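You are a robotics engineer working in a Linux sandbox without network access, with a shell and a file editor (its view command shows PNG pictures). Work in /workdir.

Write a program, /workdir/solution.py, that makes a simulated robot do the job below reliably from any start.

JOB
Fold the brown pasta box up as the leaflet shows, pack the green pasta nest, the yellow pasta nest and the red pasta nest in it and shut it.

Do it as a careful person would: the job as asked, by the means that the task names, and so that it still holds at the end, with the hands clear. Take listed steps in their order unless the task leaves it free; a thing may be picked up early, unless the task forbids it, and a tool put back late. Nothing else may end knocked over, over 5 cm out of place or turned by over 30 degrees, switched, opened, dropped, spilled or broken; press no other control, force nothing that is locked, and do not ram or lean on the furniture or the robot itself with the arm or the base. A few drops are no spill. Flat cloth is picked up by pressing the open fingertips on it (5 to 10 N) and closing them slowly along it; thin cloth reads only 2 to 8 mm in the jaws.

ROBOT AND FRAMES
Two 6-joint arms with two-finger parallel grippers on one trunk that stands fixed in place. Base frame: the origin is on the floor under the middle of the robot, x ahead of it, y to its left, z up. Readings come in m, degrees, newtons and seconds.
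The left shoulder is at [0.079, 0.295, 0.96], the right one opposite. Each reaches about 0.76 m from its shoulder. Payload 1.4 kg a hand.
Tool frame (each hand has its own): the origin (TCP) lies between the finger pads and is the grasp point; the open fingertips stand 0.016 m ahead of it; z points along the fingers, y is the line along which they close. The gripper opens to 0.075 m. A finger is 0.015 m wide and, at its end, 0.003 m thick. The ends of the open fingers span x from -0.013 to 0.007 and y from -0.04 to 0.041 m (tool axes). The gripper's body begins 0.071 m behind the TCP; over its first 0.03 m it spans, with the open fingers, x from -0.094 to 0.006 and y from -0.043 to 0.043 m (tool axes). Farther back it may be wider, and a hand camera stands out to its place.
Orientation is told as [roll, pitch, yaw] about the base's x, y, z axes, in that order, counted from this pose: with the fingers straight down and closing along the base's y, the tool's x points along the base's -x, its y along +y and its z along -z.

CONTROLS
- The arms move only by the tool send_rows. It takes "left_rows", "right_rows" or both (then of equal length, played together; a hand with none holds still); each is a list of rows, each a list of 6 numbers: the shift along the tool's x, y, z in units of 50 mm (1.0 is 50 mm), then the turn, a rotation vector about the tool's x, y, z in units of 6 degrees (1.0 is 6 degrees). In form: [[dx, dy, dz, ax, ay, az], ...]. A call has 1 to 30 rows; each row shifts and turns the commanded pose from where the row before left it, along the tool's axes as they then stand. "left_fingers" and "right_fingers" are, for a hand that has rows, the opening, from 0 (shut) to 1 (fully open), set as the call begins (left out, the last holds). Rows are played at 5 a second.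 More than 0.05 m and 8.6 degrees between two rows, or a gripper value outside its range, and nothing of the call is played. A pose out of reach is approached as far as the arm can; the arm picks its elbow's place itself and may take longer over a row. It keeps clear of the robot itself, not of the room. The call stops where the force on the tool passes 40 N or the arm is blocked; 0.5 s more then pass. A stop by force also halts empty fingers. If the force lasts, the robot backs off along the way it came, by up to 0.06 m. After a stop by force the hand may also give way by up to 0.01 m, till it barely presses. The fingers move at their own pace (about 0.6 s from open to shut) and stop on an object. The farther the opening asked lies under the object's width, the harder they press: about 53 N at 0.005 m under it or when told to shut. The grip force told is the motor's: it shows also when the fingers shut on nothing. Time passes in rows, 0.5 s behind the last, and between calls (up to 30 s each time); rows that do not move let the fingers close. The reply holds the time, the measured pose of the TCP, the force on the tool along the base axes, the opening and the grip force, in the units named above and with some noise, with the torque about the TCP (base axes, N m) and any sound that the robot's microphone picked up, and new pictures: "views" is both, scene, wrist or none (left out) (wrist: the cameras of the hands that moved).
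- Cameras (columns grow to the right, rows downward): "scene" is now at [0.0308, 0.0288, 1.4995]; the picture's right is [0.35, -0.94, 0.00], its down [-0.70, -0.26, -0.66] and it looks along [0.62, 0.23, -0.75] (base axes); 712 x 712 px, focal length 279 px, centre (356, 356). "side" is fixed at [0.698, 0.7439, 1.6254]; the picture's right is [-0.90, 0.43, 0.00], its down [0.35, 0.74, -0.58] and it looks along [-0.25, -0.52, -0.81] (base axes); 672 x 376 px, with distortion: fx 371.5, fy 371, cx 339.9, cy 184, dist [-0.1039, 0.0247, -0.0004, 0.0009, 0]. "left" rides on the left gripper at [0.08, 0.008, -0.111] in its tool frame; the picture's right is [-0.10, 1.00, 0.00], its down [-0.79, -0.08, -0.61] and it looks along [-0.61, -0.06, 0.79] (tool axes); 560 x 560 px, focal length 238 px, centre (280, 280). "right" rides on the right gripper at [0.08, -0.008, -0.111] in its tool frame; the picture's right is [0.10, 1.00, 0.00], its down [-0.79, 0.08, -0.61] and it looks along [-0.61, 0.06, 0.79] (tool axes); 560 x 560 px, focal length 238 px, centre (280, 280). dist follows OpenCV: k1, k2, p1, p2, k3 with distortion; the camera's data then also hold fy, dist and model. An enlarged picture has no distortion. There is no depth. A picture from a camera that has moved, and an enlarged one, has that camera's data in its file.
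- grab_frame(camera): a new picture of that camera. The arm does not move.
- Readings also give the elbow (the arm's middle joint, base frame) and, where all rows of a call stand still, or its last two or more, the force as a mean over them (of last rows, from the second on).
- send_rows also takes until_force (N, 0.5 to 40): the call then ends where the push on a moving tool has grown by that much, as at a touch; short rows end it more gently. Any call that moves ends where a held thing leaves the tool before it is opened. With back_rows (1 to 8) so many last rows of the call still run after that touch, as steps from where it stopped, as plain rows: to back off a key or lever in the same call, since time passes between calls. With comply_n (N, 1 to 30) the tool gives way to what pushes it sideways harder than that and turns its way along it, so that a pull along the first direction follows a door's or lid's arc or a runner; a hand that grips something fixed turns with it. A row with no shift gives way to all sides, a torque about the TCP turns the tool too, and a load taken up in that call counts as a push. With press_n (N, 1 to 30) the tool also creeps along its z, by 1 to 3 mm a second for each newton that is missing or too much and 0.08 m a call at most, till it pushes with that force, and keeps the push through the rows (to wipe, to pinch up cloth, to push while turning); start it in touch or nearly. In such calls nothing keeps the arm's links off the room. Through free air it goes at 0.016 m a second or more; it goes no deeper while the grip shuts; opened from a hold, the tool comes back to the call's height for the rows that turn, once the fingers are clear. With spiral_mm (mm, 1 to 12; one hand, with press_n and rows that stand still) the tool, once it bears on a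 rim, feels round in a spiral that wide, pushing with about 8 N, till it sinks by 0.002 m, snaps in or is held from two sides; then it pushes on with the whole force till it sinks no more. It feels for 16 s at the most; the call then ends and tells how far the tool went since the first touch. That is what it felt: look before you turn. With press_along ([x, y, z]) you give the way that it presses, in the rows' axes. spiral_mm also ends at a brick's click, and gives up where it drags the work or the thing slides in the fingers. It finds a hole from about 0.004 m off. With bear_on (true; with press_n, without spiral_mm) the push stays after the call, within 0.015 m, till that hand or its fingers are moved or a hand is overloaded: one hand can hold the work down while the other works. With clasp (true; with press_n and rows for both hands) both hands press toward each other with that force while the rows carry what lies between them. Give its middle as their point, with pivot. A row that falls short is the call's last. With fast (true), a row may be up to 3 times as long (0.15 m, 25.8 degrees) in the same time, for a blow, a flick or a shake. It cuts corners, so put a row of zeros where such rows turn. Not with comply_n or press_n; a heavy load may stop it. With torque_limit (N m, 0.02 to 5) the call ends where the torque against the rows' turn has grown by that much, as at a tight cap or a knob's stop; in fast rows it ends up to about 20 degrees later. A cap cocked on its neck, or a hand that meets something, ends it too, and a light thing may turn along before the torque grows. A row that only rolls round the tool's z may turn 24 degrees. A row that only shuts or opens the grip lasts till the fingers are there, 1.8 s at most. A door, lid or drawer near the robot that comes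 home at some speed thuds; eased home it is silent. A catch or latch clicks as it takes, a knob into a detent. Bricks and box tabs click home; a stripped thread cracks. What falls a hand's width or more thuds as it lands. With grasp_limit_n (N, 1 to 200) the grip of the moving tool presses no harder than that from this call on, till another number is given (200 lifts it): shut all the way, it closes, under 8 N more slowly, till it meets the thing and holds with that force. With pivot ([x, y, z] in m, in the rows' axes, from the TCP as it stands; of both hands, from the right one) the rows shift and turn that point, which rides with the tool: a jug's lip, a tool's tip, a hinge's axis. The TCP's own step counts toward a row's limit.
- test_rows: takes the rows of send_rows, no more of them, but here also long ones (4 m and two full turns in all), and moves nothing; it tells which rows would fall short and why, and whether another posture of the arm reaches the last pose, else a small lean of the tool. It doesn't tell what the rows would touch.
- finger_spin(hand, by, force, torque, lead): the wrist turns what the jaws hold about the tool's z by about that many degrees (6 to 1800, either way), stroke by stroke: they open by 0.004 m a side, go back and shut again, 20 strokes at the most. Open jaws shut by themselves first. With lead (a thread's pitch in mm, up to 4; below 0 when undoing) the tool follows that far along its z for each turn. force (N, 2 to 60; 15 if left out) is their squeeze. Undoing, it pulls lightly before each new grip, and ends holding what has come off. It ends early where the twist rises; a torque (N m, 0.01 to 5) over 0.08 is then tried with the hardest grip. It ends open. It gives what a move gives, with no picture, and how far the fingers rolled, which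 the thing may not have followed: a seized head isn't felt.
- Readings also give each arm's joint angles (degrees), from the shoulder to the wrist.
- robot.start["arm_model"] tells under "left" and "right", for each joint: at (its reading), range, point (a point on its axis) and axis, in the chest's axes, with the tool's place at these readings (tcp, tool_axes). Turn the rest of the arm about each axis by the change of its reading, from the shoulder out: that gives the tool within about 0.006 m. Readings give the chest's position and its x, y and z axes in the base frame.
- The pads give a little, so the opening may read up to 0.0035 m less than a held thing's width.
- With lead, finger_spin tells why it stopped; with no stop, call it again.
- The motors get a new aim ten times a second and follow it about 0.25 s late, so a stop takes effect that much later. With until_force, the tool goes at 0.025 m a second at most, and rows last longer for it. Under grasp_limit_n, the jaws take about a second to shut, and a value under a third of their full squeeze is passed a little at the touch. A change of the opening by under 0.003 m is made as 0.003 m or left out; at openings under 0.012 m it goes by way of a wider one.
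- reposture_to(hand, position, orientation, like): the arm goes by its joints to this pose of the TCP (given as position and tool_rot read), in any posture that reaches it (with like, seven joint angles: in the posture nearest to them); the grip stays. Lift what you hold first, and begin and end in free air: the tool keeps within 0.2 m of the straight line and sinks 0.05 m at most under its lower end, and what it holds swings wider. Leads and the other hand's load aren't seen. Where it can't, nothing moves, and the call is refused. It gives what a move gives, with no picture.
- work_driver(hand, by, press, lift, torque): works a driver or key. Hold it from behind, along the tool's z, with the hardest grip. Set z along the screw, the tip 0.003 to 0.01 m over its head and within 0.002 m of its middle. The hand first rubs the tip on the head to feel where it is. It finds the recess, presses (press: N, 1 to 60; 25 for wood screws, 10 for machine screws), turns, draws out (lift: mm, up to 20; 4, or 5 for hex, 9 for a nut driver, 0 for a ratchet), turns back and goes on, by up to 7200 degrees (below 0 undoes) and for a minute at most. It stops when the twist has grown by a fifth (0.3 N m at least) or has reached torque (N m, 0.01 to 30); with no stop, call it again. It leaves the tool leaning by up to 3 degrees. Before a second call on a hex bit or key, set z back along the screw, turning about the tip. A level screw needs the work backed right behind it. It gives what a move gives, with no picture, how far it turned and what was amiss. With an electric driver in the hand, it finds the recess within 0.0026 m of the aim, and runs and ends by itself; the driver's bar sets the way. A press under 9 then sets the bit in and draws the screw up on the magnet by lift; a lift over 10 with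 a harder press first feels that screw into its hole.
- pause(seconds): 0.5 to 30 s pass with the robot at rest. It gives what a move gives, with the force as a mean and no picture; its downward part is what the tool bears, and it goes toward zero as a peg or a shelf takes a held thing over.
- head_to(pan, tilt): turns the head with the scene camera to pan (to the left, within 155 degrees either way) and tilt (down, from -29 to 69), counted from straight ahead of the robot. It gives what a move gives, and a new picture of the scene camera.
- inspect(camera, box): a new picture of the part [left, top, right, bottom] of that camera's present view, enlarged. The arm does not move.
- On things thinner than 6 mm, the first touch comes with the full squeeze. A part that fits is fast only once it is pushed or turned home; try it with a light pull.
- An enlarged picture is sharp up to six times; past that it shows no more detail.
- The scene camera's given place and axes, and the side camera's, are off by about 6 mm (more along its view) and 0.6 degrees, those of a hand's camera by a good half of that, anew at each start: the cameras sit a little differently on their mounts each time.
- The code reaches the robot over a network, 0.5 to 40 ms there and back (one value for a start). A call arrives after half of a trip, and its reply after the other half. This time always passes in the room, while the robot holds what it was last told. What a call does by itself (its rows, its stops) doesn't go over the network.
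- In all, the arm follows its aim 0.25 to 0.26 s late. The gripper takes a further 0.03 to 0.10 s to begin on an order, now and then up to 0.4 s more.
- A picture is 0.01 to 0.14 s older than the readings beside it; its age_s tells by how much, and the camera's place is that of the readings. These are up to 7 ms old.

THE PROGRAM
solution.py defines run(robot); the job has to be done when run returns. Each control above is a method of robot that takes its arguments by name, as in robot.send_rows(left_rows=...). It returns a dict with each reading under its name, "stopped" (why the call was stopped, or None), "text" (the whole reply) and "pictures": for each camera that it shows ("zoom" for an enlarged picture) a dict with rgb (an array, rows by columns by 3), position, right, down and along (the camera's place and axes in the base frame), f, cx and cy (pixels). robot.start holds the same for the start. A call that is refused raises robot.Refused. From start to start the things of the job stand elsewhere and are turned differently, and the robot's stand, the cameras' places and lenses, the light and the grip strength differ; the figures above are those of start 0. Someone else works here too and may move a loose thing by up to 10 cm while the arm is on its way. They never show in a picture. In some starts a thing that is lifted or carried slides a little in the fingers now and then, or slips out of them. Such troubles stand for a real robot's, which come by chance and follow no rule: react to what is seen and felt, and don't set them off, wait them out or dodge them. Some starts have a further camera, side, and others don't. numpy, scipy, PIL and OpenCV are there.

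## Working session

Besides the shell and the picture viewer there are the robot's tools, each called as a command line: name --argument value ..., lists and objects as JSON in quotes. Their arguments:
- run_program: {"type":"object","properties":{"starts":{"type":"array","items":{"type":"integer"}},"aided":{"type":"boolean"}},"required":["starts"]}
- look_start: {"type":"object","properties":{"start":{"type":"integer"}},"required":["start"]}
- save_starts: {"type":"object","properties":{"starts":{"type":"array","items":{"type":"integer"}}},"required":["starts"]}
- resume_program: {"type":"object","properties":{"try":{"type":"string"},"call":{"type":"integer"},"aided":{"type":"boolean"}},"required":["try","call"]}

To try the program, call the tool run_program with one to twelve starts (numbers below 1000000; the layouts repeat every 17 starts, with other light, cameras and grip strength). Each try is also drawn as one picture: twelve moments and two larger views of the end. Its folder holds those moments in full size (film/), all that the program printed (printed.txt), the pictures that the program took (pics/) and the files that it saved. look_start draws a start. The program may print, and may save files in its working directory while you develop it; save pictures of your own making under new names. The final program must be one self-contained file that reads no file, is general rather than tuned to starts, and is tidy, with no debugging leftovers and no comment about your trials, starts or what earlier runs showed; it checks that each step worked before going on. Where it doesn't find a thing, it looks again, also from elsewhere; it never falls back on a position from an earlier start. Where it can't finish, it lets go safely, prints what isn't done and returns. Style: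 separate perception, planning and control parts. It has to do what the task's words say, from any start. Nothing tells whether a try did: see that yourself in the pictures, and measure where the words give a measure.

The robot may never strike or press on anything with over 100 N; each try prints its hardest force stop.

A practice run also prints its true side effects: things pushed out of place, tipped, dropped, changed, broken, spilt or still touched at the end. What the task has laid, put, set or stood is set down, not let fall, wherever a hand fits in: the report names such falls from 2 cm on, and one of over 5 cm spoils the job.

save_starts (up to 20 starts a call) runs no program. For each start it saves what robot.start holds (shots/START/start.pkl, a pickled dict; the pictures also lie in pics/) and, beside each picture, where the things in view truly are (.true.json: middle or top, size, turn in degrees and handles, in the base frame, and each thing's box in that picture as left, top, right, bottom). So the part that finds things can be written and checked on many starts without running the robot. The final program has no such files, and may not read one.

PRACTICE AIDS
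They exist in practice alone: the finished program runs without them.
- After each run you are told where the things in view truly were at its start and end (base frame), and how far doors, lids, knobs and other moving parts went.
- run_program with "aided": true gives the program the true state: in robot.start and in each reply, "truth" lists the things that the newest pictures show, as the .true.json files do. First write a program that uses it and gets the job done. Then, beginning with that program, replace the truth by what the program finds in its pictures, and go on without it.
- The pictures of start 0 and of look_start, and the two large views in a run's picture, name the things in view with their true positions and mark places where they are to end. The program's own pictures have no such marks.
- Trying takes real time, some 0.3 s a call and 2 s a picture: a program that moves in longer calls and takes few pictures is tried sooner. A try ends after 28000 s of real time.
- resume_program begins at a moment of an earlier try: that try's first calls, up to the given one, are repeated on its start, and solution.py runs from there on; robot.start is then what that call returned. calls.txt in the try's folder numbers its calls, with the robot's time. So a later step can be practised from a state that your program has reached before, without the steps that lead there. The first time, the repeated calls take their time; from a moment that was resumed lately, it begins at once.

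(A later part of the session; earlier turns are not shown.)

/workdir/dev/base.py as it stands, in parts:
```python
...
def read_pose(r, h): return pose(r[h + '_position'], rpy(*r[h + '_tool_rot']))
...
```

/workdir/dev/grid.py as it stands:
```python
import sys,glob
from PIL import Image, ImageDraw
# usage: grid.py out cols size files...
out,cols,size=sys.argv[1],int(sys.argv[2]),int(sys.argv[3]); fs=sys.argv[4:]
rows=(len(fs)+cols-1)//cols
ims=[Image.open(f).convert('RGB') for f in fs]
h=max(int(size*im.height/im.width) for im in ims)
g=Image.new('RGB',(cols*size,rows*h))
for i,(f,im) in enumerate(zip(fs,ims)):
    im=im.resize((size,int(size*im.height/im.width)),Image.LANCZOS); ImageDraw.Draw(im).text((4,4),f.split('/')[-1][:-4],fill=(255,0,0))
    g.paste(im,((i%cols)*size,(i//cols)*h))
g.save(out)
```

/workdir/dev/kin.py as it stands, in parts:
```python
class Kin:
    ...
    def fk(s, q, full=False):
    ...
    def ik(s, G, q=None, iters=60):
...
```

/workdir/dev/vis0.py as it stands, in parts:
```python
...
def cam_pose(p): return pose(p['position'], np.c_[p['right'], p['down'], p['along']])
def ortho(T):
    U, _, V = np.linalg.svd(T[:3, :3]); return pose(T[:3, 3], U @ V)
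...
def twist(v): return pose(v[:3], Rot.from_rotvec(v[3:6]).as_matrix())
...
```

View /tmp/a.png

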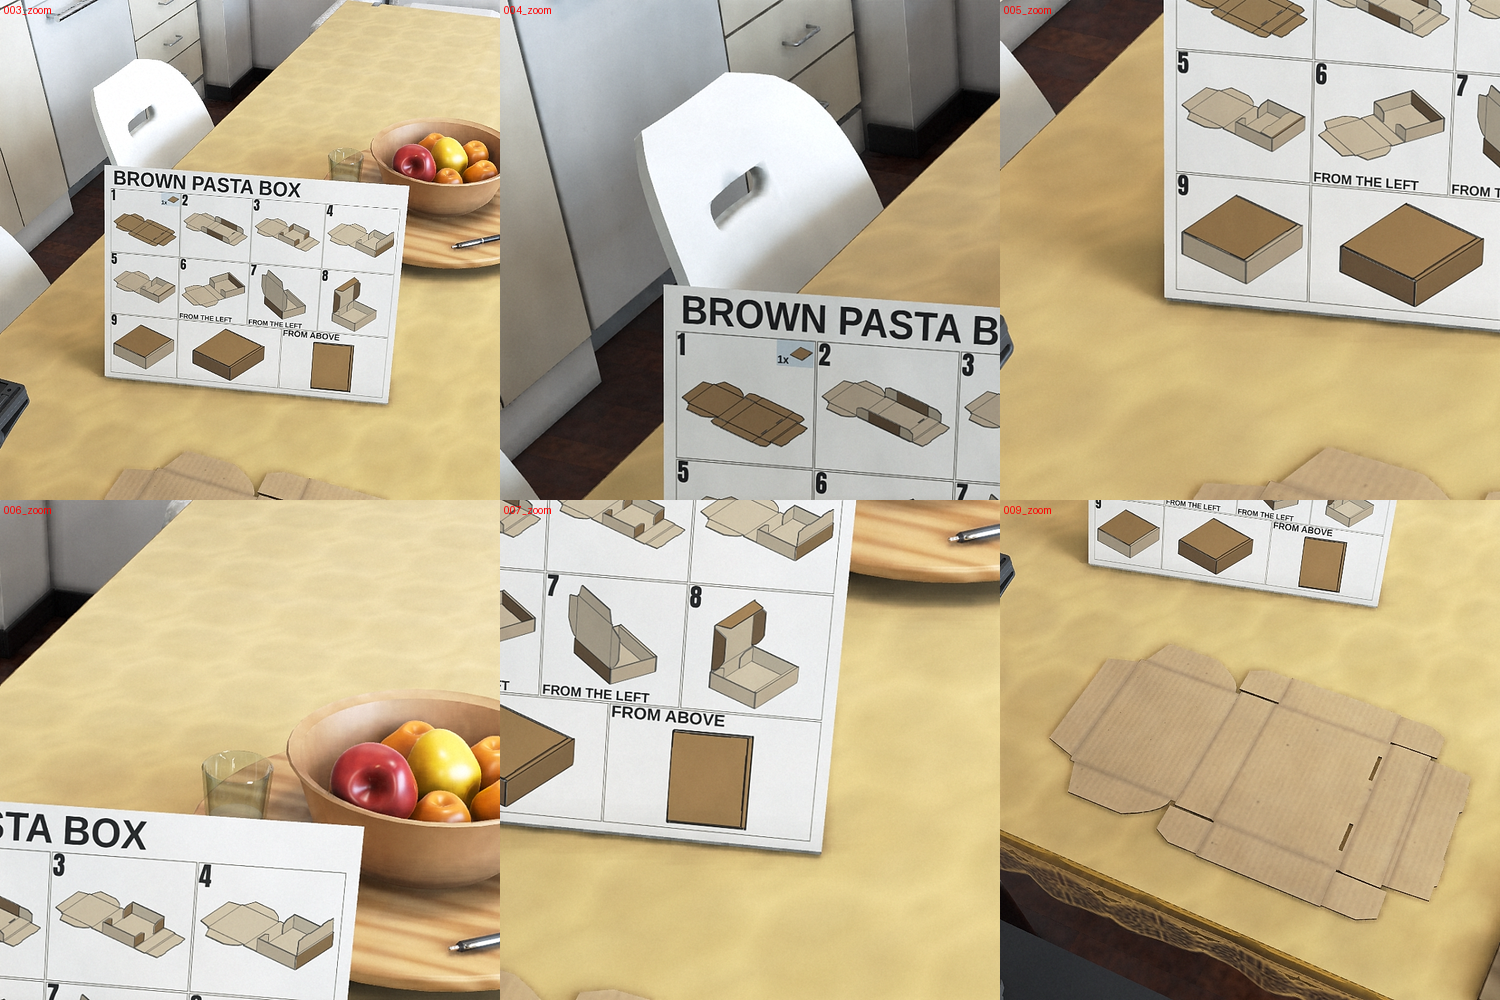

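View /tmp/b.png

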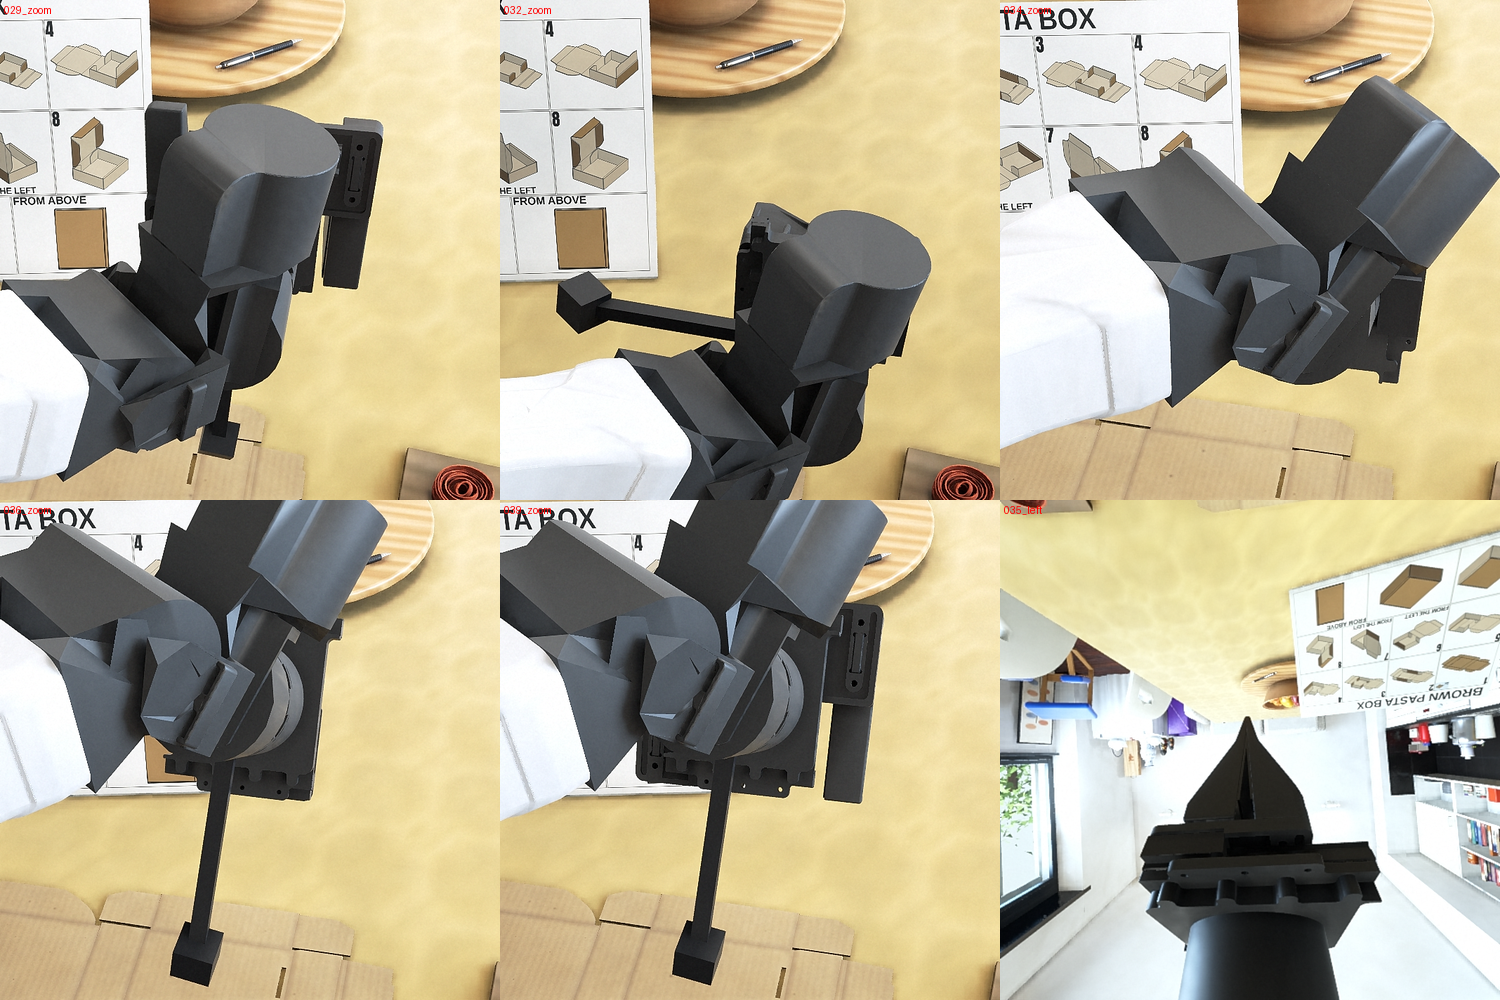

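```bash
cd /workdir; cat > /tmp/f1.py <<'E'
import os; os.chdir('/tmp')
exec(open('/workdir/dev/base.py').read()); exec(open('/workdir/dev/kin.py').read()); exec(open('/workdir/dev/vis0.py').read())
B,start,data=pickle.load(open('/workdir/runs/012_start9/data.pkl','rb'))
cal=pickle.load(open('/tmp/cal.pkl','rb'))
for hh in ('left','right'):
    k=Kin(start,hh)
    print(hh,k.pt,k.ax,k.T0,np.degrees(k.q0),sep='\n')
    for h,r,C0,C,A in cal:
        if h!=hh: continue
        T=read_pose(r,h); q=np.radians(np.array(r[h+'_joint angles'])[[0,1,3,4,5,6]])
        M=np.linalg.inv(T)@C0
        q1,_=k.ik(T,q); q2,_=k.ik(C@np.linalg.inv(M),q1)
        Tt,P,Ax=k.fk(q1,True); com=(Tt@[-0.03,0,-0.12,1])[:3]
        tg=np.array([Ax[i]@np.cross(com-P[i],[0,0,-9.81]) for i in range(6)])
        print(np.degrees(q1).round(0),np.degrees(q2-q1).round(2),tg[3:].round(2), np.degrees(q1-q).round(1))
E
python3 /tmp/f1.py
```

```text
left
[[0.06   0.3001 0.919 ]
 [0.0744 0.2862 0.9599]
 [0.1286 0.2342 1.213 ]
 [0.3103 0.0595 1.2031]
 [0.3385 0.0324 1.1289]
 [0.3098 0.0598 1.0938]]
[[ 0.      0.     -1.    ]
 [ 0.6929  0.721   0.    ]
 [ 0.6929  0.721   0.    ]
 [ 0.6929  0.721   0.    ]
 [ 0.721  -0.6929 -0.0049]
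 [ 0.006  -0.0008  1.    ]]
[[-1.      0.0049 -0.006   0.2651]
 [ 0.0049  1.      0.0008  0.0601]
 [ 0.006   0.0008 -1.      0.9631]
 [ 0.      0.      0.      1.    ]]
[43.86 16.53 89.47 74.27 89.79 43.58]
[ 17.  59.  48.  80.  58. -19.] [ 0.2  -6.25 10.5  -8.07  0.46  2.16] [-0.26  0.2  -0.07] [ 0.  -0.1  0.1 -0.   0.   0. ]
[ 43.  25.  95.  44.  74. -96.] [ 0.84 -3.21  3.48 -3.98  0.22  2.76] [ 0.33 -0.01  0.04] [-0.   0.1 -0.1  0.   0.  -0. ]
[ 48.  49.  64.  63. 110. -72.] [ 1.21 -3.43  5.29 -4.93 -0.14  3.24] [ 0.04 -0.28  0.02] [ 0.   0.  -0.  -0.1  0.  -0.1]
[ 38.  36.  76.  55.  92. -46.] [ 1.3  -3.45  4.69 -4.53  0.36  2.92] [ 0.19 -0.11  0.03] [-0.  -0.1  0.   0.  -0.1  0. ]
[ 18.  40.  77.  64.  57. -92.] [ 0.06 -4.27  5.89 -5.52  0.42  1.91] [0.   0.13 0.  ] [ 0.   0.  -0.1  0.1 -0.  -0.1]
[ 9. 31. 93. 61. 73. 44.] [-0.33 -3.91  5.11 -5.04 -0.61  1.44] [-0.2   0.22 -0.02] [-0.  -0.   0.  -0.  -0.1 -0. ]
[19. 44. 83. 34. 50.  1.] [ 0.17 -4.09  6.   -5.44  0.58  2.13] [ 0.24  0.28 -0.08] [ 0.  -0.1  0.1 -0.1  0.   0.1]
[13. 27. 94. 50. 77. 50.] [ 0.43 -4.15  4.75 -4.38  0.13  2.45] [ 0.11  0.2  -0.04] [-0.  -0.1  0.  -0.1 -0.   0.1]
[ 17.  36.  97.  22.  57. -60.] [ 0.28 -2.78  1.45  0.12  1.18  0.96] [0.44 0.13 0.02] [ 0.   0.  -0.1  0.   0.   0. ]
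[29. 62. 40. 72. 84.  6.] [ 0.41 -6.5  11.63 -8.46 -0.28  2.31] [-0.03  0.06 -0.02] [ 0.   0.1 -0.2  0.1  0.   0.1]
[ 22.  13. 113.  38.  78.  18.] [ 0.44 -3.7   3.61 -3.42 -0.29  2.26] [ 0.2   0.13 -0.04] [ 0.  -0.1 -0.  -0.  -0.   0. ]
[ 42.  33.  97.  24.  76. -18.] [ 0.75 -3.48  4.05 -3.79 -0.05  2.6 ] [ 0.39  0.06 -0.01] [ 0.  -0.   0.  -0.1  0.  -0. ]
[ 22.  24. 127.  -2.  85.  67.] [ 0.72 -3.48  4.04 -4.04  0.01  2.51] [ 0.56  0.14 -0.07] [-0.   0.  -0.1  0.1 -0.   0.1]
[ 36.  17. 120.  30. 109.  72.] [ 1.26 -3.14  2.81 -2.65 -0.62  3.49] [ 0.23 -0.03 -0.02] [ 0.  -0.  -0.  -0.   0.1  0. ]
[ 60.  34. 108.  24. 119. -77.] [ 1.81 -2.29  2.52 -2.86 -0.11  3.88] [ 0.22 -0.33  0.05] [ 0.  -0.  -0.1  0.  -0.  -0. ]
[ 31.  10. 124.  24.  77. -87.] [ 1.2  -3.93  3.5  -3.51  0.79  2.77] [ 0.43 -0.03  0.05] [-0.  -0.1 -0.  -0.  -0.  -0. ]
[34. 59. 61. 73. 90. 39.] [ 0.68 -4.62  7.77 -7.44 -0.52  2.92] [-0.37  0.08  0.02] [ 0.   0.  -0.1  0.1  0.   0. ]
[13. 39. 81. 65. 76. 39.] [ 0.01 -3.94  5.41 -5.16 -0.24  2.22] [-0.2   0.19 -0.02] [ 0.  -0.   0.  -0.1  0.1  0.1]
right
[[ 0.06   -0.2999  0.919 ]
 [ 0.0798 -0.2972  0.9599]
 [ 0.1628 -0.286   1.2103]
 [ 0.4126 -0.2522  1.2031]
 [ 0.4521 -0.2469  1.1293]
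 [ 0.4131 -0.2523  1.0938]]
[[ 0.      0.      1.    ]
 [-0.1339  0.991   0.    ]
 [-0.1339  0.991   0.    ]
 [-0.1339  0.991   0.    ]
 [-0.991  -0.1339 -0.0041]
 [ 0.0045 -0.0028 -1.    ]]
[[-1.     -0.0032  0.0045  0.3697]
 [-0.0032  1.     -0.0028 -0.2528]
 [-0.0045 -0.0028 -1.      0.9626]
 [ 0.      0.      0.      1.    ]]
[ 7.7  18.49 86.9  74.38 90.19  7.51]
[ 29.  10. 128.   7.  79.  81.] [ 0.8  -0.02  0.67 -1.24  1.95  0.96] [ 0.62  0.18 -0.08] [ 0.  -0.1  0.   0.1  0.1 -0.1]
[ 48.  24. 119.   8.  75. -73.] [ 0.36  0.78 -1.08  1.52  1.75  0.53] [ 0.54 -0.01  0.05] [ 0.   0.   0.1 -0.   0.1  0. ]
[ 31.  25. 115.  22.  85.  83.] [ 0.87  0.1   0.27 -0.62  1.69  1.02] [ 0.34  0.17 -0.04] [ 0.   0.  -0.   0.  -0.1 -0.1]
[ 47.  25. 118.   7.  84. -45.] [ 0.56  0.57 -0.42  0.74  1.66  0.71] [ 0.5  -0.04  0.04] [-0.   0.  -0.   0.1 -0.  -0. ]
[ 40.  34.  80.  56.  80. -91.] [ 0.77  1.05 -1.19  1.09  1.79  0.96] [ 0.2  -0.06  0.02] [-0. -0. -0. -0. -0.  0.]
[ 62.  34. 118. -13. 104. -76.] [ 1.75  1.11  0.39 -1.29  2.97  1.42] [ 0.74 -0.18  0.1 ] [-0. -0. -0.  0. -0.  0.]
[  40.   22.  113.   21.   61. -101.] [ 0.85  0.85 -0.99  1.2   2.25  0.66] [0.5  0.1  0.07] [ 0.   0.  -0.   0.1 -0.1 -0.1]
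[ 40.  25. 109.  28.  62. -89.] [ 1.01  0.71 -0.72  0.84  2.04  0.79] [0.36 0.09 0.04] [-0.  -0.1  0.  -0.1 -0.  -0.1]
[ 59.  40. 104.  -1. 127. 100.] [ 0.59  0.38  0.81 -1.7   1.96  0.05] [ 0.72 -0.13 -0.09] [-0.1 -0.1  0.1 -0.  -0.   0. ]
[ 56.  36. 100.   3.  71. -68.] [ 1.1   1.15 -0.9   0.95  2.02  0.47] [0.75 0.02 0.07] [ 0.  -0.1  0.   0.1 -0.   0. ]
[48. 35. 85. 40. 89. 13.] [ 0.81  0.27  0.39 -0.45  1.3   0.85] [ 0.27  0.04 -0.01] [ 0.  -0.1  0.1 -0.1  0.  -0.1]
[40. 35. 87. 42. 88.  7.] [ 0.56  0.11  0.65 -0.67  1.33  0.81] [ 0.2   0.03 -0.01] [-0.  -0.1  0.  -0.   0.  -0. ]
```

```bash
cd /workdir; cat > /tmp/f2.py <<'E'
import os; os.chdir('/tmp')
exec(open('/workdir/dev/base.py').read()); exec(open('/workdir/dev/kin.py').read()); exec(open('/workdir/dev/vis0.py').read())
from scipy.optimize import least_squares
B,start,data=pickle.load(open('/workdir/runs/012_start9/data.pkl','rb'))
cal=pickle.load(open('/tmp/cal.pkl','rb'))
def lg(T): return np.r_[T[:3,3],Rot.from_matrix(T[:3,:3]).as_rotvec()]
for hh in ('left','right'):
    k=Kin(start,hh); D=[]
    for h,r,C0,C,A in cal:
        if h!=hh: continue
        T=read_pose(r,h); q=np.radians(np.array(r[h+'_joint angles'])[[0,1,3,4,5,6]])
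        M=np.linalg.inv(T)@C0
        q1,_=k.ik(T,q)
        Tt,P,Ax=k.fk(q1,True); com=(Tt@[-0.03,0,-0.12,1])[:3]
        ms=[(com,1.0,6),((P[4]+P[3])/2,0.5,4),((P[2]+P[3])/2,1.0,3),((P[1]+P[2])/2,1.4,2)]
        tg=np.array([sum(Ax[i]@np.cross(c-P[i],[0,0,-9.81*m]) for c,m,n in ms if i<n) for i in range(6)])
        S=np.linalg.inv(A)+np.diag(np.r_[[0.0002]*3,[0.0012]*3]**2)
        D.append((q1,M,C,np.linalg.cholesky(np.linalg.inv(S)).T,tg))
    print(hh); print(np.array([lg(np.linalg.inv(D[0][1])@d[1]) for d in D]).std(0), D[0][1])
    for use in ('o','oc','ocs','ocb','ocsb','ocsbB','ocsbg'):
        def model(x,q,M,tg):
            qq=q+x[:6]+x[12:18]*tg+x[18:24]*np.tanh(tg/0.03)+x[30:36]*(q-k.q0)
            return twist(x[24:30])@k.fk(qq)@M@twist(x[6:12])
        sig=np.r_[[0.05]*6,np.r_[[0.004]*3,[0.01]*3]*(1 if 'c' in use else 1e-4),np.r_[1e-6,.005,.005,.05,.05,.05]*(1 if 's' in use else 1e-4),[0.01 if 'b' in use else 1e-6]*6,np.r_[[0.005]*3,[0.02]*3]*(1 if 'B' in use else 1e-4),[0.03 if 'g' in use else 1e-6]*6]
        def res(z): return np.r_[np.concatenate([L@lg(np.linalg.inv(C)@model(z*sig,q,M,tg)) for q,M,C,L,tg in D]),z]
        o=least_squares(res,np.zeros(36),loss='soft_l1'); x=o.x*sig
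        e=np.array([((model(x,q,M,tg)@np.linalg.inv(M)@[0,0,.016,1])-(C@np.linalg.inv(M)@[0,0,.016,1]))[:3]*1000 for q,M,C,L,tg in D])
        print(use,round(o.cost,1),'tip rms',e.std(0).round(2),'off',np.degrees(x[:6]).round(2),'cam',(x[6:9]*1000).round(1),np.degrees(x[9:12]).round(2),'\n   comp',np.degrees(x[12:18]).round(2),'bl',np.degrees(x[18:24]).round(2),'B',(x[24:27]*1000).round(1),np.degrees(x[27:30]).round(2),'g',x[30:].round(3))
        if use=='ocsb': print(e.round(1).T)
E
python3 /tmp/f2.py
```

```text
left
[0.0008 0.0006 0.0007 0.0006 0.0006 0.0005] [[-0.0978 -0.7871 -0.609   0.0798]
 [ 0.9952 -0.0771 -0.0601  0.0068]
 [ 0.0004 -0.612   0.7909 -0.111 ]
 [ 0.      0.      0.      1.    ]]
o 490.1 tip rms [2.57 4.02 3.31] off [ 0.39 -3.1   3.87 -4.24 -0.35  2.31] cam [ 0.  0. -0.] [ 0.  0. -0.] 
   comp [ 0.  0.  0. -0.  0.  0.] bl [ 0. -0.  0.  0.  0. -0.] B [-0.  0.  0.] [-0. -0.  0.] g [ 0.  0. -0.  0. -0.  0.]
oc 366.9 tip rms [3.82 2.6  2.18] off [ 0.68 -1.73  3.97 -5.65 -0.39  2.3 ] cam [ 1.9  6.1 -8.2] [ 0.17  0.14 -0.28] 
   comp [ 0.  0.  0. -0.  0. -0.] bl [ 0. -0.  0. -0.  0. -0.] B [-0.  0. -0.] [-0. -0.  0.] g [ 0.  0. -0.  0. -0.  0.]
ocs 251.2 tip rms [2.11 2.37 1.39] off [ 0.54 -5.67  4.08 -4.78 -0.65  2.19] cam [ 0.8  0.9 -2.4] [ 0.55  0.02 -0.29] 
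   comp [-0.    0.27  0.01  0.71  5.1  -0.19] bl [ 0.  0. -0.  0.  0. -0.] B [-0.  0. -0.] [-0. -0.  0.] g [ 0.  0. -0.  0. -0.  0.]
ocb 345.4 tip rms [3.12 2.29 2.31] off [ 0.7  -2.05  3.87 -5.38 -0.41  2.32] cam [ 1.2  5.3 -6.5] [ 0.45 -0.   -0.39] 
   comp [-0.  0.  0. -0.  0.  0.] bl [ 0.   -0.07  0.09 -0.09  0.49 -0.08] B [-0.  0. -0.] [-0. -0.  0.] g [ 0.  0. -0.  0. -0. -0.]
ocsb 247.3 tip rms [2.   2.26 1.36] off [ 0.54 -5.4   4.18 -4.68 -0.65  2.19] cam [ 0.9  0.9 -2.6] [ 0.53  0.   -0.31] 
   comp [-0.    0.26 -0.04  0.21  4.08  2.51] bl [-0.   -0.1   0.1   0.15  0.19 -0.13] B [-0.  0. -0.] [-0. -0.  0.] g [ 0.  0. -0.  0. -0.  0.]
[[ 6.7  1.   3.5  3.1  2.6  0.8  1.1  0.4 -0.3  5.4 -0.2  2.1 -1.  -0.7  3.4  1.1  2.5  1.2]
 [-2.5  1.3 -0.6  1.7 -2.9 -2.8 -1.3 -0.5 -3.  -2.9  1.4  2.7  0.9  2.6  4.7  0.7  0.9 -2.2]
 [-1.1 -0.4 -1.5 -0.  -1.2  0.6 -2.1 -1.3 -4.   0.2 -0.4 -1.9  1.6 -0.1 -0.1 -0.1  2.1  0.3]]
ocsbB 67.0 tip rms [0.66 0.88 1.08] off [ 1.3  -0.4  -0.25 -3.75 -0.46  1.74] cam [ 0.   0.8 -1.8] [ 0.51 -0.05 -0.12] 
   comp [-0.    0.04  0.04  0.63  1.82  0.52] bl [-0.   -0.02 -0.01  0.02  0.05 -0.16] B [-5.8  1.   1.4] [-0.01 -0.2   1.47] g [-0.  0. -0.  0. -0.  0.]
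ocsbg 179.8 tip rms [1.41 1.35 0.93] off [ 0.8  -1.81  3.9  -4.67 -0.66  2.34] cam [ 0.7 -0.5 -0.5] [ 0.38  0.11 -0.16] 
   comp [ 0.   -0.28  0.09  1.66  1.29  0.43] bl [ 0.   -0.06  0.09 -0.02  0.03  0.39] B [-0. -0. -0.] [ 0. -0.  0.] g [ 0.022  0.053 -0.017  0.002 -0.021  0.002]
right
[0.0008 0.0005 0.0004 0.0008 0.0006 0.0003] [[ 0.097  -0.7876 -0.6085  0.0797]
 [ 0.9953  0.0768  0.0592 -0.007 ]
 [ 0.0002 -0.6113  0.7914 -0.1103]
 [ 0.      0.      0.      1.    ]]
o 154.9 tip rms [1.78 1.21 1.41] off [ 0.76  0.57 -0.22  0.17  1.76  0.97] cam [ 0. -0. -0.] [0. 0. 0.] 
   comp [-0.  0.  0. -0. -0.  0.] bl [-0. -0.  0. -0. -0. -0.] B [-0. -0. -0.] [ 0. -0. -0.] g [ 0.  0. -0.  0. -0. -0.]
oc 112.0 tip rms [1.73 1.47 1.32] off [ 0.91  0.76 -0.16 -0.27  2.    0.99] cam [-0.8  0.7 -1.7] [-0.    0.46  0.4 ] 
   comp [-0.  0.  0. -0. -0.  0.] bl [-0.  0.  0.  0. -0.  0.] B [-0. -0. -0.] [ 0. -0. -0.] g [ 0.  0. -0.  0.  0. -0.]
ocs 100.7 tip rms [1.67 1.45 1.12] off [ 0.9  -0.3   0.02 -0.2   2.06  1.02] cam [-0.8 -0.2 -0.9] [-0.08  0.49  0.36] 
   comp [ 0.    0.1  -0.03  0.15 -0.16  0.83] bl [ 0. -0. -0.  0. -0. -0.] B [-0. -0. -0.] [ 0. -0. -0.] g [ 0.  0.  0. -0.  0. -0.]
ocb 109.1 tip rms [1.69 1.47 1.28] off [ 0.91  0.84 -0.17 -0.32  2.06  0.98] cam [-0.8  0.9 -2. ] [-0.04  0.47  0.4 ] 
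   comp [ 0.  0.  0. -0.  0.  0.] bl [ 0.    0.03 -0.01 -0.01 -0.12  0.04] B [-0. -0. -0.] [ 0. -0. -0.] g [ 0.  0. -0.  0.  0. -0.]
ocsb 96.7 tip rms [1.56 1.4  1.12] off [ 0.93 -0.12  0.06 -0.23  2.07  1.03] cam [-0.8  0.3 -1.2] [-0.03  0.49  0.36] 
   comp [-0.    0.09 -0.03  0.02  1.93  1.43] bl [-0.   -0.    0.   -0.01 -0.26 -0.03] B [-0. -0. -0.] [ 0. -0. -0.] g [ 0.  0. -0.  0.  0. -0.]
[[-0.3 -2.4  0.  -0.5  0.5  3.5 -0.4  0.8 -2.9  1.   0.4 -0.7]
 [ 0.5  1.4 -0.6  1.  -0.5 -2.3 -0.1 -1.2  2.5 -1.9  0.   1.6]
 [ 0.3  0.2 -1.1  0.8 -0.8  3.1  0.4 -0.3 -0.2  2.  -0.3 -0.1]]
ocsbB 78.4 tip rms [1.61 1.47 0.86] off [ 0.03  2.89 -1.7   0.62  1.65  1.14] cam [-1.   1.5 -2. ] [-0.    0.44  0.38] 
   comp [-0.   -0.03 -0.12 -0.2   0.44 -0.2 ] bl [-0.    0.08 -0.06  0.02 -0.14  0.07] B [ 3.9 -3.1 -2.3] [ 0.15 -0.82  0.85] g [ 0.  0.  0. -0.  0.  0.]
ocsbg 91.9 tip rms [1.53 1.35 1.11] off [ 0.55  0.71 -0.35 -0.16  2.1   1.02] cam [-0.8  0.3 -1.2] [0.14 0.5  0.36] 
   comp [ 0.   -0.04  0.05  0.16  1.96  0.63] bl [-0.    0.03 -0.01 -0.01 -0.18 -0.06] B [-0. -0. -0.] [ 0. -0. -0.] g [ 0.01   0.02   0.004  0.005  0.011 -0.001]
```

```bash
cd /workdir; cat > /tmp/f3.py <<'E'
import os; os.chdir('/tmp')
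exec(open('/workdir/dev/base.py').read()); exec(open('/workdir/dev/kin.py').read()); exec(open('/workdir/dev/vis0.py').read())
cal=pickle.load(open('/tmp/cal.pkl','rb'))
np.set_printoptions(precision=6)
for h,r,C0,C,A in cal[:30:2]:
    T=read_pose(r,h); M=np.linalg.inv(T)@C0
    print(h,r[h+'_position'],r['pictures'][h]['position'],(M[:3,3]*1000).round(2), np.sqrt(np.diag(np.linalg.inv(A))*1e6).round(2))
print(r['text']); print({k:v for k,v in r['pictures'][h].items() if k!='rgb'})
E
python3 /tmp/f3.py
```

```text
Traceback (most recent call last):
  File "/tmp/f3.py", line 7, in <module>
    print(h,r[h+'_position'],r['pictures'][h]['position'],(M[:3,3]*1000).round(2), np.sqrt(np.diag(np.linalg.inv(A))*1e6).round(2))
                             ~^^^^^^^^^^^^
KeyError: 'pictures'
```

```bash
cd /workdir; cat > /tmp/f3.py <<'E'
import os; os.chdir('/tmp')
exec(open('/workdir/dev/base.py').read()); exec(open('/workdir/dev/kin.py').read()); exec(open('/workdir/dev/vis0.py').read())
cal=pickle.load(open('/tmp/cal.pkl','rb'))
B,start,data=pickle.load(open('/workdir/runs/012_start9/data.pkl','rb'))
np.set_printoptions(precision=6)
for (h,r,C0,C,A),(h2,r) in list(zip(cal,data))[:30:2]:
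    T=read_pose(r,h); M=np.linalg.inv(T)@C0
    print(h,r[h+'_position'],r['pictures'][h]['position'],(M[:3,3]*1000).round(2), np.sqrt(np.diag(np.linalg.inv(A))*1e6).round(2))
print(r['text']); print({k:v for k,v in r['pictures'][h].items() if k!='rgb'})
E
python3 /tmp/f3.py
```

```text
left [0.4515, 0.1049, 0.8669] [0.415  0.206  0.9517] [  79.8     6.76 -111.05] [1.09 0.68 0.64 2.47 2.79 2.74]
left [0.448, 0.0174, 0.8758] [0.4556 0.061  1.0061] [  79.76    8.23 -111.84] [0.54 0.81 0.28 2.6  1.64 1.04]
left [0.4589, 0.1148, 0.8714] [0.5079 0.2319 0.9212] [  79.04    8.07 -110.82] [0.89 0.64 0.38 2.33 2.43 1.7 ]
left [0.4643, 0.0515, 0.8485] [0.3905 0.1551 0.8985] [  79.71    6.61 -110.82] [2.   1.08 0.65 4.84 6.74 3.66]
left [0.4963, 0.104, 0.8319] [0.481  0.2349 0.8665] [  78.99    7.54 -110.77] [1.73 1.74 0.95 6.63 6.19 6.57]
left [0.3547, 0.1308, 0.8852] [0.2569 0.1742 0.9717] [  80.4     6.33 -111.47] [0.74 0.82 0.41 2.84 1.73 2.36]
left [0.4173, 0.0962, 0.8069] [0.3065 0.0742 0.8867] [  81.45    6.98 -111.56] [0.69 1.05 0.32 4.   2.41 2.06]
left [0.3624, 0.0099, 0.8278] [0.3557 0.054  0.9579] [  79.87    8.8  -111.62] [0.63 0.66 0.27 2.47 2.34 1.32]
left [0.3749, 0.0531, 0.802] [0.3158 0.0377 0.9261] [  80.89    7.04 -111.98] [0.43 0.62 0.17 2.9  1.35 0.81]
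right [0.3708, -0.0424, 0.8816] [ 0.2702 -0.0354  0.9732] [  79.67   -6.97 -110.29] [1.57 1.   0.68 3.48 4.71 2.28]
right [0.3743, -0.0405, 0.8233] [ 0.2953 -0.0089  0.9304] [  79.99   -6.87 -110.74] [1.21 0.83 0.73 3.58 4.8  1.51]
right [0.4199, -0.0179, 0.8901] [ 0.4791 -0.097   0.9858] [  80.77   -8.67 -111.  ] [0.8  0.43 0.18 1.47 2.1  1.93]
right [0.3655, 0.0171, 0.8548] [ 0.4436 -0.0765  0.9189] [  80.76   -8.7  -111.23] [0.65 0.37 0.24 1.67 1.93 1.76]
right [0.3888, 0.1206, 0.8211] [0.2671 0.1723 0.8561] [  80.55   -6.97 -110.33] [ 1.47  4.53  3.21 20.17  4.02  9.8 ]
right [0.3535, 0.0448, 0.8663] [ 0.2722 -0.0322  0.9443] [  79.18   -8.17 -110.85] [0.51 0.43 0.23 2.13 1.32 1.11]
t: 107.3
left_position: [0.299, 0.329, 1.0021]
left_tool_rot: [0.1, 0.0, 0.5]
left_contact_force: [0.3, -0.8, 0.1]
left_mean force: [0.85, -0.11, 0.02]
left_torque: [-0.02, -0.03, 0.04]
left_finger_gap: 0.075
left_grip_force: 0.1
left_joint angles: [-5.9, 2.8, 0.0, 96.7, 80.5, 90.1, -5.4]
left_elbow: [0.0931, 0.303, 1.224]
right_position: [0.3535, 0.0448, 0.8663]
right_tool_rot: [5.5, -18.9, 33.8]
right_contact_force: [-1.0, -0.2, -2.1]
right_mean force: [-1.38, -0.87, -1.9]
right_torque: [0.06, 0.0, 0.06]
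right_finger_gap: 0.075
right_grip_force: 0.0
right_joint angles: [48.0, 34.7, 0.0, 85.3, 40.5, 89.2, 13.5]
right_elbow: [0.174, -0.1741, 1.177]
right joints allow a turn about the tool's z of: [100.0, -130.0]
chest position: [-0.0, 0.0001, 0.9599]
chest axes: [[1.0, 0.0, 0.0], [0.0, 1.0, 0.0], [0.0, 0.0, 1.0]]
head pan, tilt: [-4.7, 59.1]
{'position': array([ 0.2722, -0.0322,  0.9443]), 'right': array([-0.6531,  0.7549,  0.059 ]), 'down': array([0.4437, 0.3183, 0.8377]), 'along': array([ 0.6136,  0.5734, -0.5429]), 'f': 238.4, 'cx': 280.0, 'cy': 280.0, 'age_s': 0.101}
```

```bash
cd /workdir; cat > /tmp/f3.py <<'E'
import os; os.chdir('/tmp')
exec(open('/workdir/dev/base.py').read()); exec(open('/workdir/dev/kin.py').read()); exec(open('/workdir/dev/vis0.py').read())
B,start,data=pickle.load(open('/workdir/runs/012_start9/data.pkl','rb'))
np.set_printoptions(precision=2)
for h,r in data[:30:2]:
    T=read_pose(r,h); C=ortho(cam_pose(r['pictures'][h])); s=1 if h=='left' else -1
    k=Kin(start,h); q=np.radians(np.array(r[h+'_joint angles'])[[0,1,3,4,5,6]]); F=k.fk(q)
    print(h,(C[:3,3]-(T@[0.08,0.0075*s,-0.111,1])[:3])*1000, (F[:3,3]-T[:3,3])*1000, Rot.from_matrix(T[:3,:3].T@C[:3,:3]).as_rotvec(degrees=True), Rot.from_matrix(T[:3,:3]@F[:3,:3].T).as_rotvec(degrees=True))
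for n in range(6):
    st=pickle.load(open(f'/workdir/shots/{n}/start.pkl','rb'))
    for h in ('left','right'):
        T=read_pose(st,h); C=ortho(cam_pose(st['pictures'][h])); s=1 if h=='left' else -1
        print(n,h,(C[:3,3]-(T@[0.08,0.0075*s,-0.111,1])[:3])*1000,Rot.from_matrix(T[:3,:3].T@C[:3,:3]).as_rotvec(degrees=True),st['pictures'][h]['f'],np.array(st['arm_model'][h]['point'][0])*1000)
E
python3 /tmp/f3.py
```

```text
left [-0.18 -0.6   0.45] [-0.03  0.13 -0.36] [-28.42 -31.38  91.78] [ 0.   -0.06  0.02]
left [ 0.26 -0.71  0.84] [-0.05  0.5   0.06] [-28.45 -31.42  91.68] [ 0.01 -0.04 -0.12]
left [ 0.23 -1.04  0.38] [-0.07  0.47 -0.44] [-28.5  -31.34  91.71] [-0.04 -0.05 -0.1 ]
left [-0.12 -0.8   0.51] [ 0.29  0.26 -0.1 ] [-28.44 -31.38  91.77] [-0.01 -0.01  0.  ]
left [ 0.11 -0.91  0.47] [-0.08  0.1   0.03] [-28.48 -31.35  91.75] [0.   0.02 0.01]
left [-0.62 -0.95  0.68] [-0.1   0.3  -0.54] [-28.43 -31.29  91.77] [-0.07 -0.09 -0.03]
left [-0.97 -1.2   0.54] [-0.25 -0.11 -0.06] [-28.47 -31.39  91.75] [-0.02  0.04  0.08]
left [ 0.42 -1.04  0.91] [-0.12  0.3  -0.22] [-28.4  -31.37  91.76] [-0.03 -0.   -0.02]
left [-0.66 -0.67  1.04] [ 0.04  0.19 -0.16] [-28.39 -31.35  91.72] [ 0.02 -0.01 -0.02]
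right [ 0.83  0.34 -0.29] [ 0.18  0.08 -0.39] [-30.51 -27.7   81.13] [-0.07 -0.09  0.03]
right [ 0.53  0.42 -0.05] [ 0.3  -0.09  0.05] [-30.56 -27.74  81.13] [0.01 0.03 0.11]
right [1.38 0.2  0.07] [-0.16 -0.07 -0.36] [-30.65 -27.71  81.09] [ 0.06 -0.04 -0.02]
right [1.3  0.38 0.48] [ 0.23 -0.13 -0.06] [-30.53 -27.69  81.11] [0.02 0.06 0.09]
right [ 0.55  0.82 -0.27] [-0.34  0.37 -0.43] [-30.56 -27.7   81.06] [ 0.08  0.01 -0.05]
right [ 1.07 -0.07  0.06] [-0.18 -0.16 -0.52] [-30.52 -27.67  81.14] [ 0.08 -0.12  0.08]
0 left [0.76 0.55 0.99] [-28.39 -31.33  91.77] 238.4 [ 60.  300.  -40.9]
0 right [-1.14  0.25  0.39] [-30.58 -27.69  81.1 ] 238.4 [  60.  -300.   -40.9]
1 left [-1.36  0.12  0.68] [-28.47 -31.46  91.7 ] 238.4 [ 60.  300.  -40.9]
1 right [-0.16 -0.83 -0.09] [-30.65 -27.82  81.1 ] 238.4 [  60.  -300.   -40.9]
2 left [-0.42 -0.75  0.82] [-28.31 -31.47  91.8 ] 238.4 [ 60.  300.  -40.9]
2 right [ 0.54  0.32 -0.11] [-30.51 -27.79  81.16] 238.4 [  60.  -300.   -40.9]
3 left [-0.63  1.75  0.76] [-28.42 -31.45  91.83] 238.4 [ 60.  300.  -40.9]
3 right [-1.92 -0.39  0.14] [-30.55 -27.78  81.17] 238.4 [  60.  -300.   -40.9]
4 left [0.55 0.91 0.67] [-28.47 -31.34  91.8 ] 238.4 [ 60.  300.  -40.9]
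4 right [-1.14 -0.    0.12] [-30.65 -27.77  81.07] 238.4 [  60.  -300.   -40.9]
5 left [0.65 1.01 0.89] [-28.44 -31.25  91.74] 238.4 [ 60.  300.  -40.9]
5 right [-1.46 -0.23  0.48] [-30.58 -27.6   81.18] 238.4 [  60.  -300.   -40.9]
```

```bash
cd /workdir; python3 dev/grid.py /tmp/a.png 2 700 runs/004_start3/pics/0{05,07,10,13}_zoom.png; tail -25 runs/004_start3/solution.py
```

```text
    def say(s, tag, *hs):
        for h in hs:
            T = s.at(h); e = np.array(row(s.cmd[h], T))
            print(f"{tag} t={s.r['t']} {h[0]} p={T[:3,3]} d={np.round((T[:3,3]-s.cmd[h][:3,3])*1000,1)} dr={np.round(e[3:]*6,1)} F={s.r[h+'_contact_force']} g={s.r[h+'_finger_gap']}")
    def zoom(s, X, half, cam='scene', pic=None):
        p = pic or s.scene
        d = np.array(X) - p['position']
        u, v = p['cx'] + p['f'] * d @ p['right'] / (d @ p['along']), p['cy'] + p['f'] * d @ p['down'] / (d @ p['along'])
        H, W = p['rgb'].shape[:2]
        u = min(max(u, half), W - half); v = min(max(v, half), H - half)
        return s.robot.inspect(camera=cam, box=[int(u - half), int(v - half), int(u + half), int(v + half)])
    def head(s, pan, tilt):
        s.r = s.robot.head_to(pan=pan, tilt=tilt); s.scene = s.r['pictures']['scene']
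def angles(r):
    return ' '.join(f"{t['name'][16:].replace(' ','_')}={t['now']:.0f}" for t in sorted(r.get('truth', []), key=lambda t: t['name']) if 'now' in t) + ' | ' + ' '.join(f"{t['centre']} {t['yaw']} tilt {t['tilt']}" for t in r.get('truth', []) if t['name'] == 'brown pasta box')
def run(robot):
    g=Rig(robot)
    g.head(0,50)
    Z=lambda a: Rot.from_euler('z',a,degrees=True).as_matrix()
    g.go(right=pose([0.35,-0.4,1.0],rpy(0,0,0)))
    out=[]
    for sp,f in ((40,1),(-50,1),(-50,0),(130,1)):
        g.go(left=[pose([0.4,-0.04,1.1],rpy(-80,0,0)@Z(40)),pose([0.4,-0.04,1.1],rpy(-80,0,0)@Z(sp))],lf=f,hold=3); g.say('show','left')
        r=g.zoom([0.4,0.03,1.1],90); out.append((g.at('left'),r['pictures']['zoom']))
    pickle.dump(out,open('out.pkl','wb'))
```

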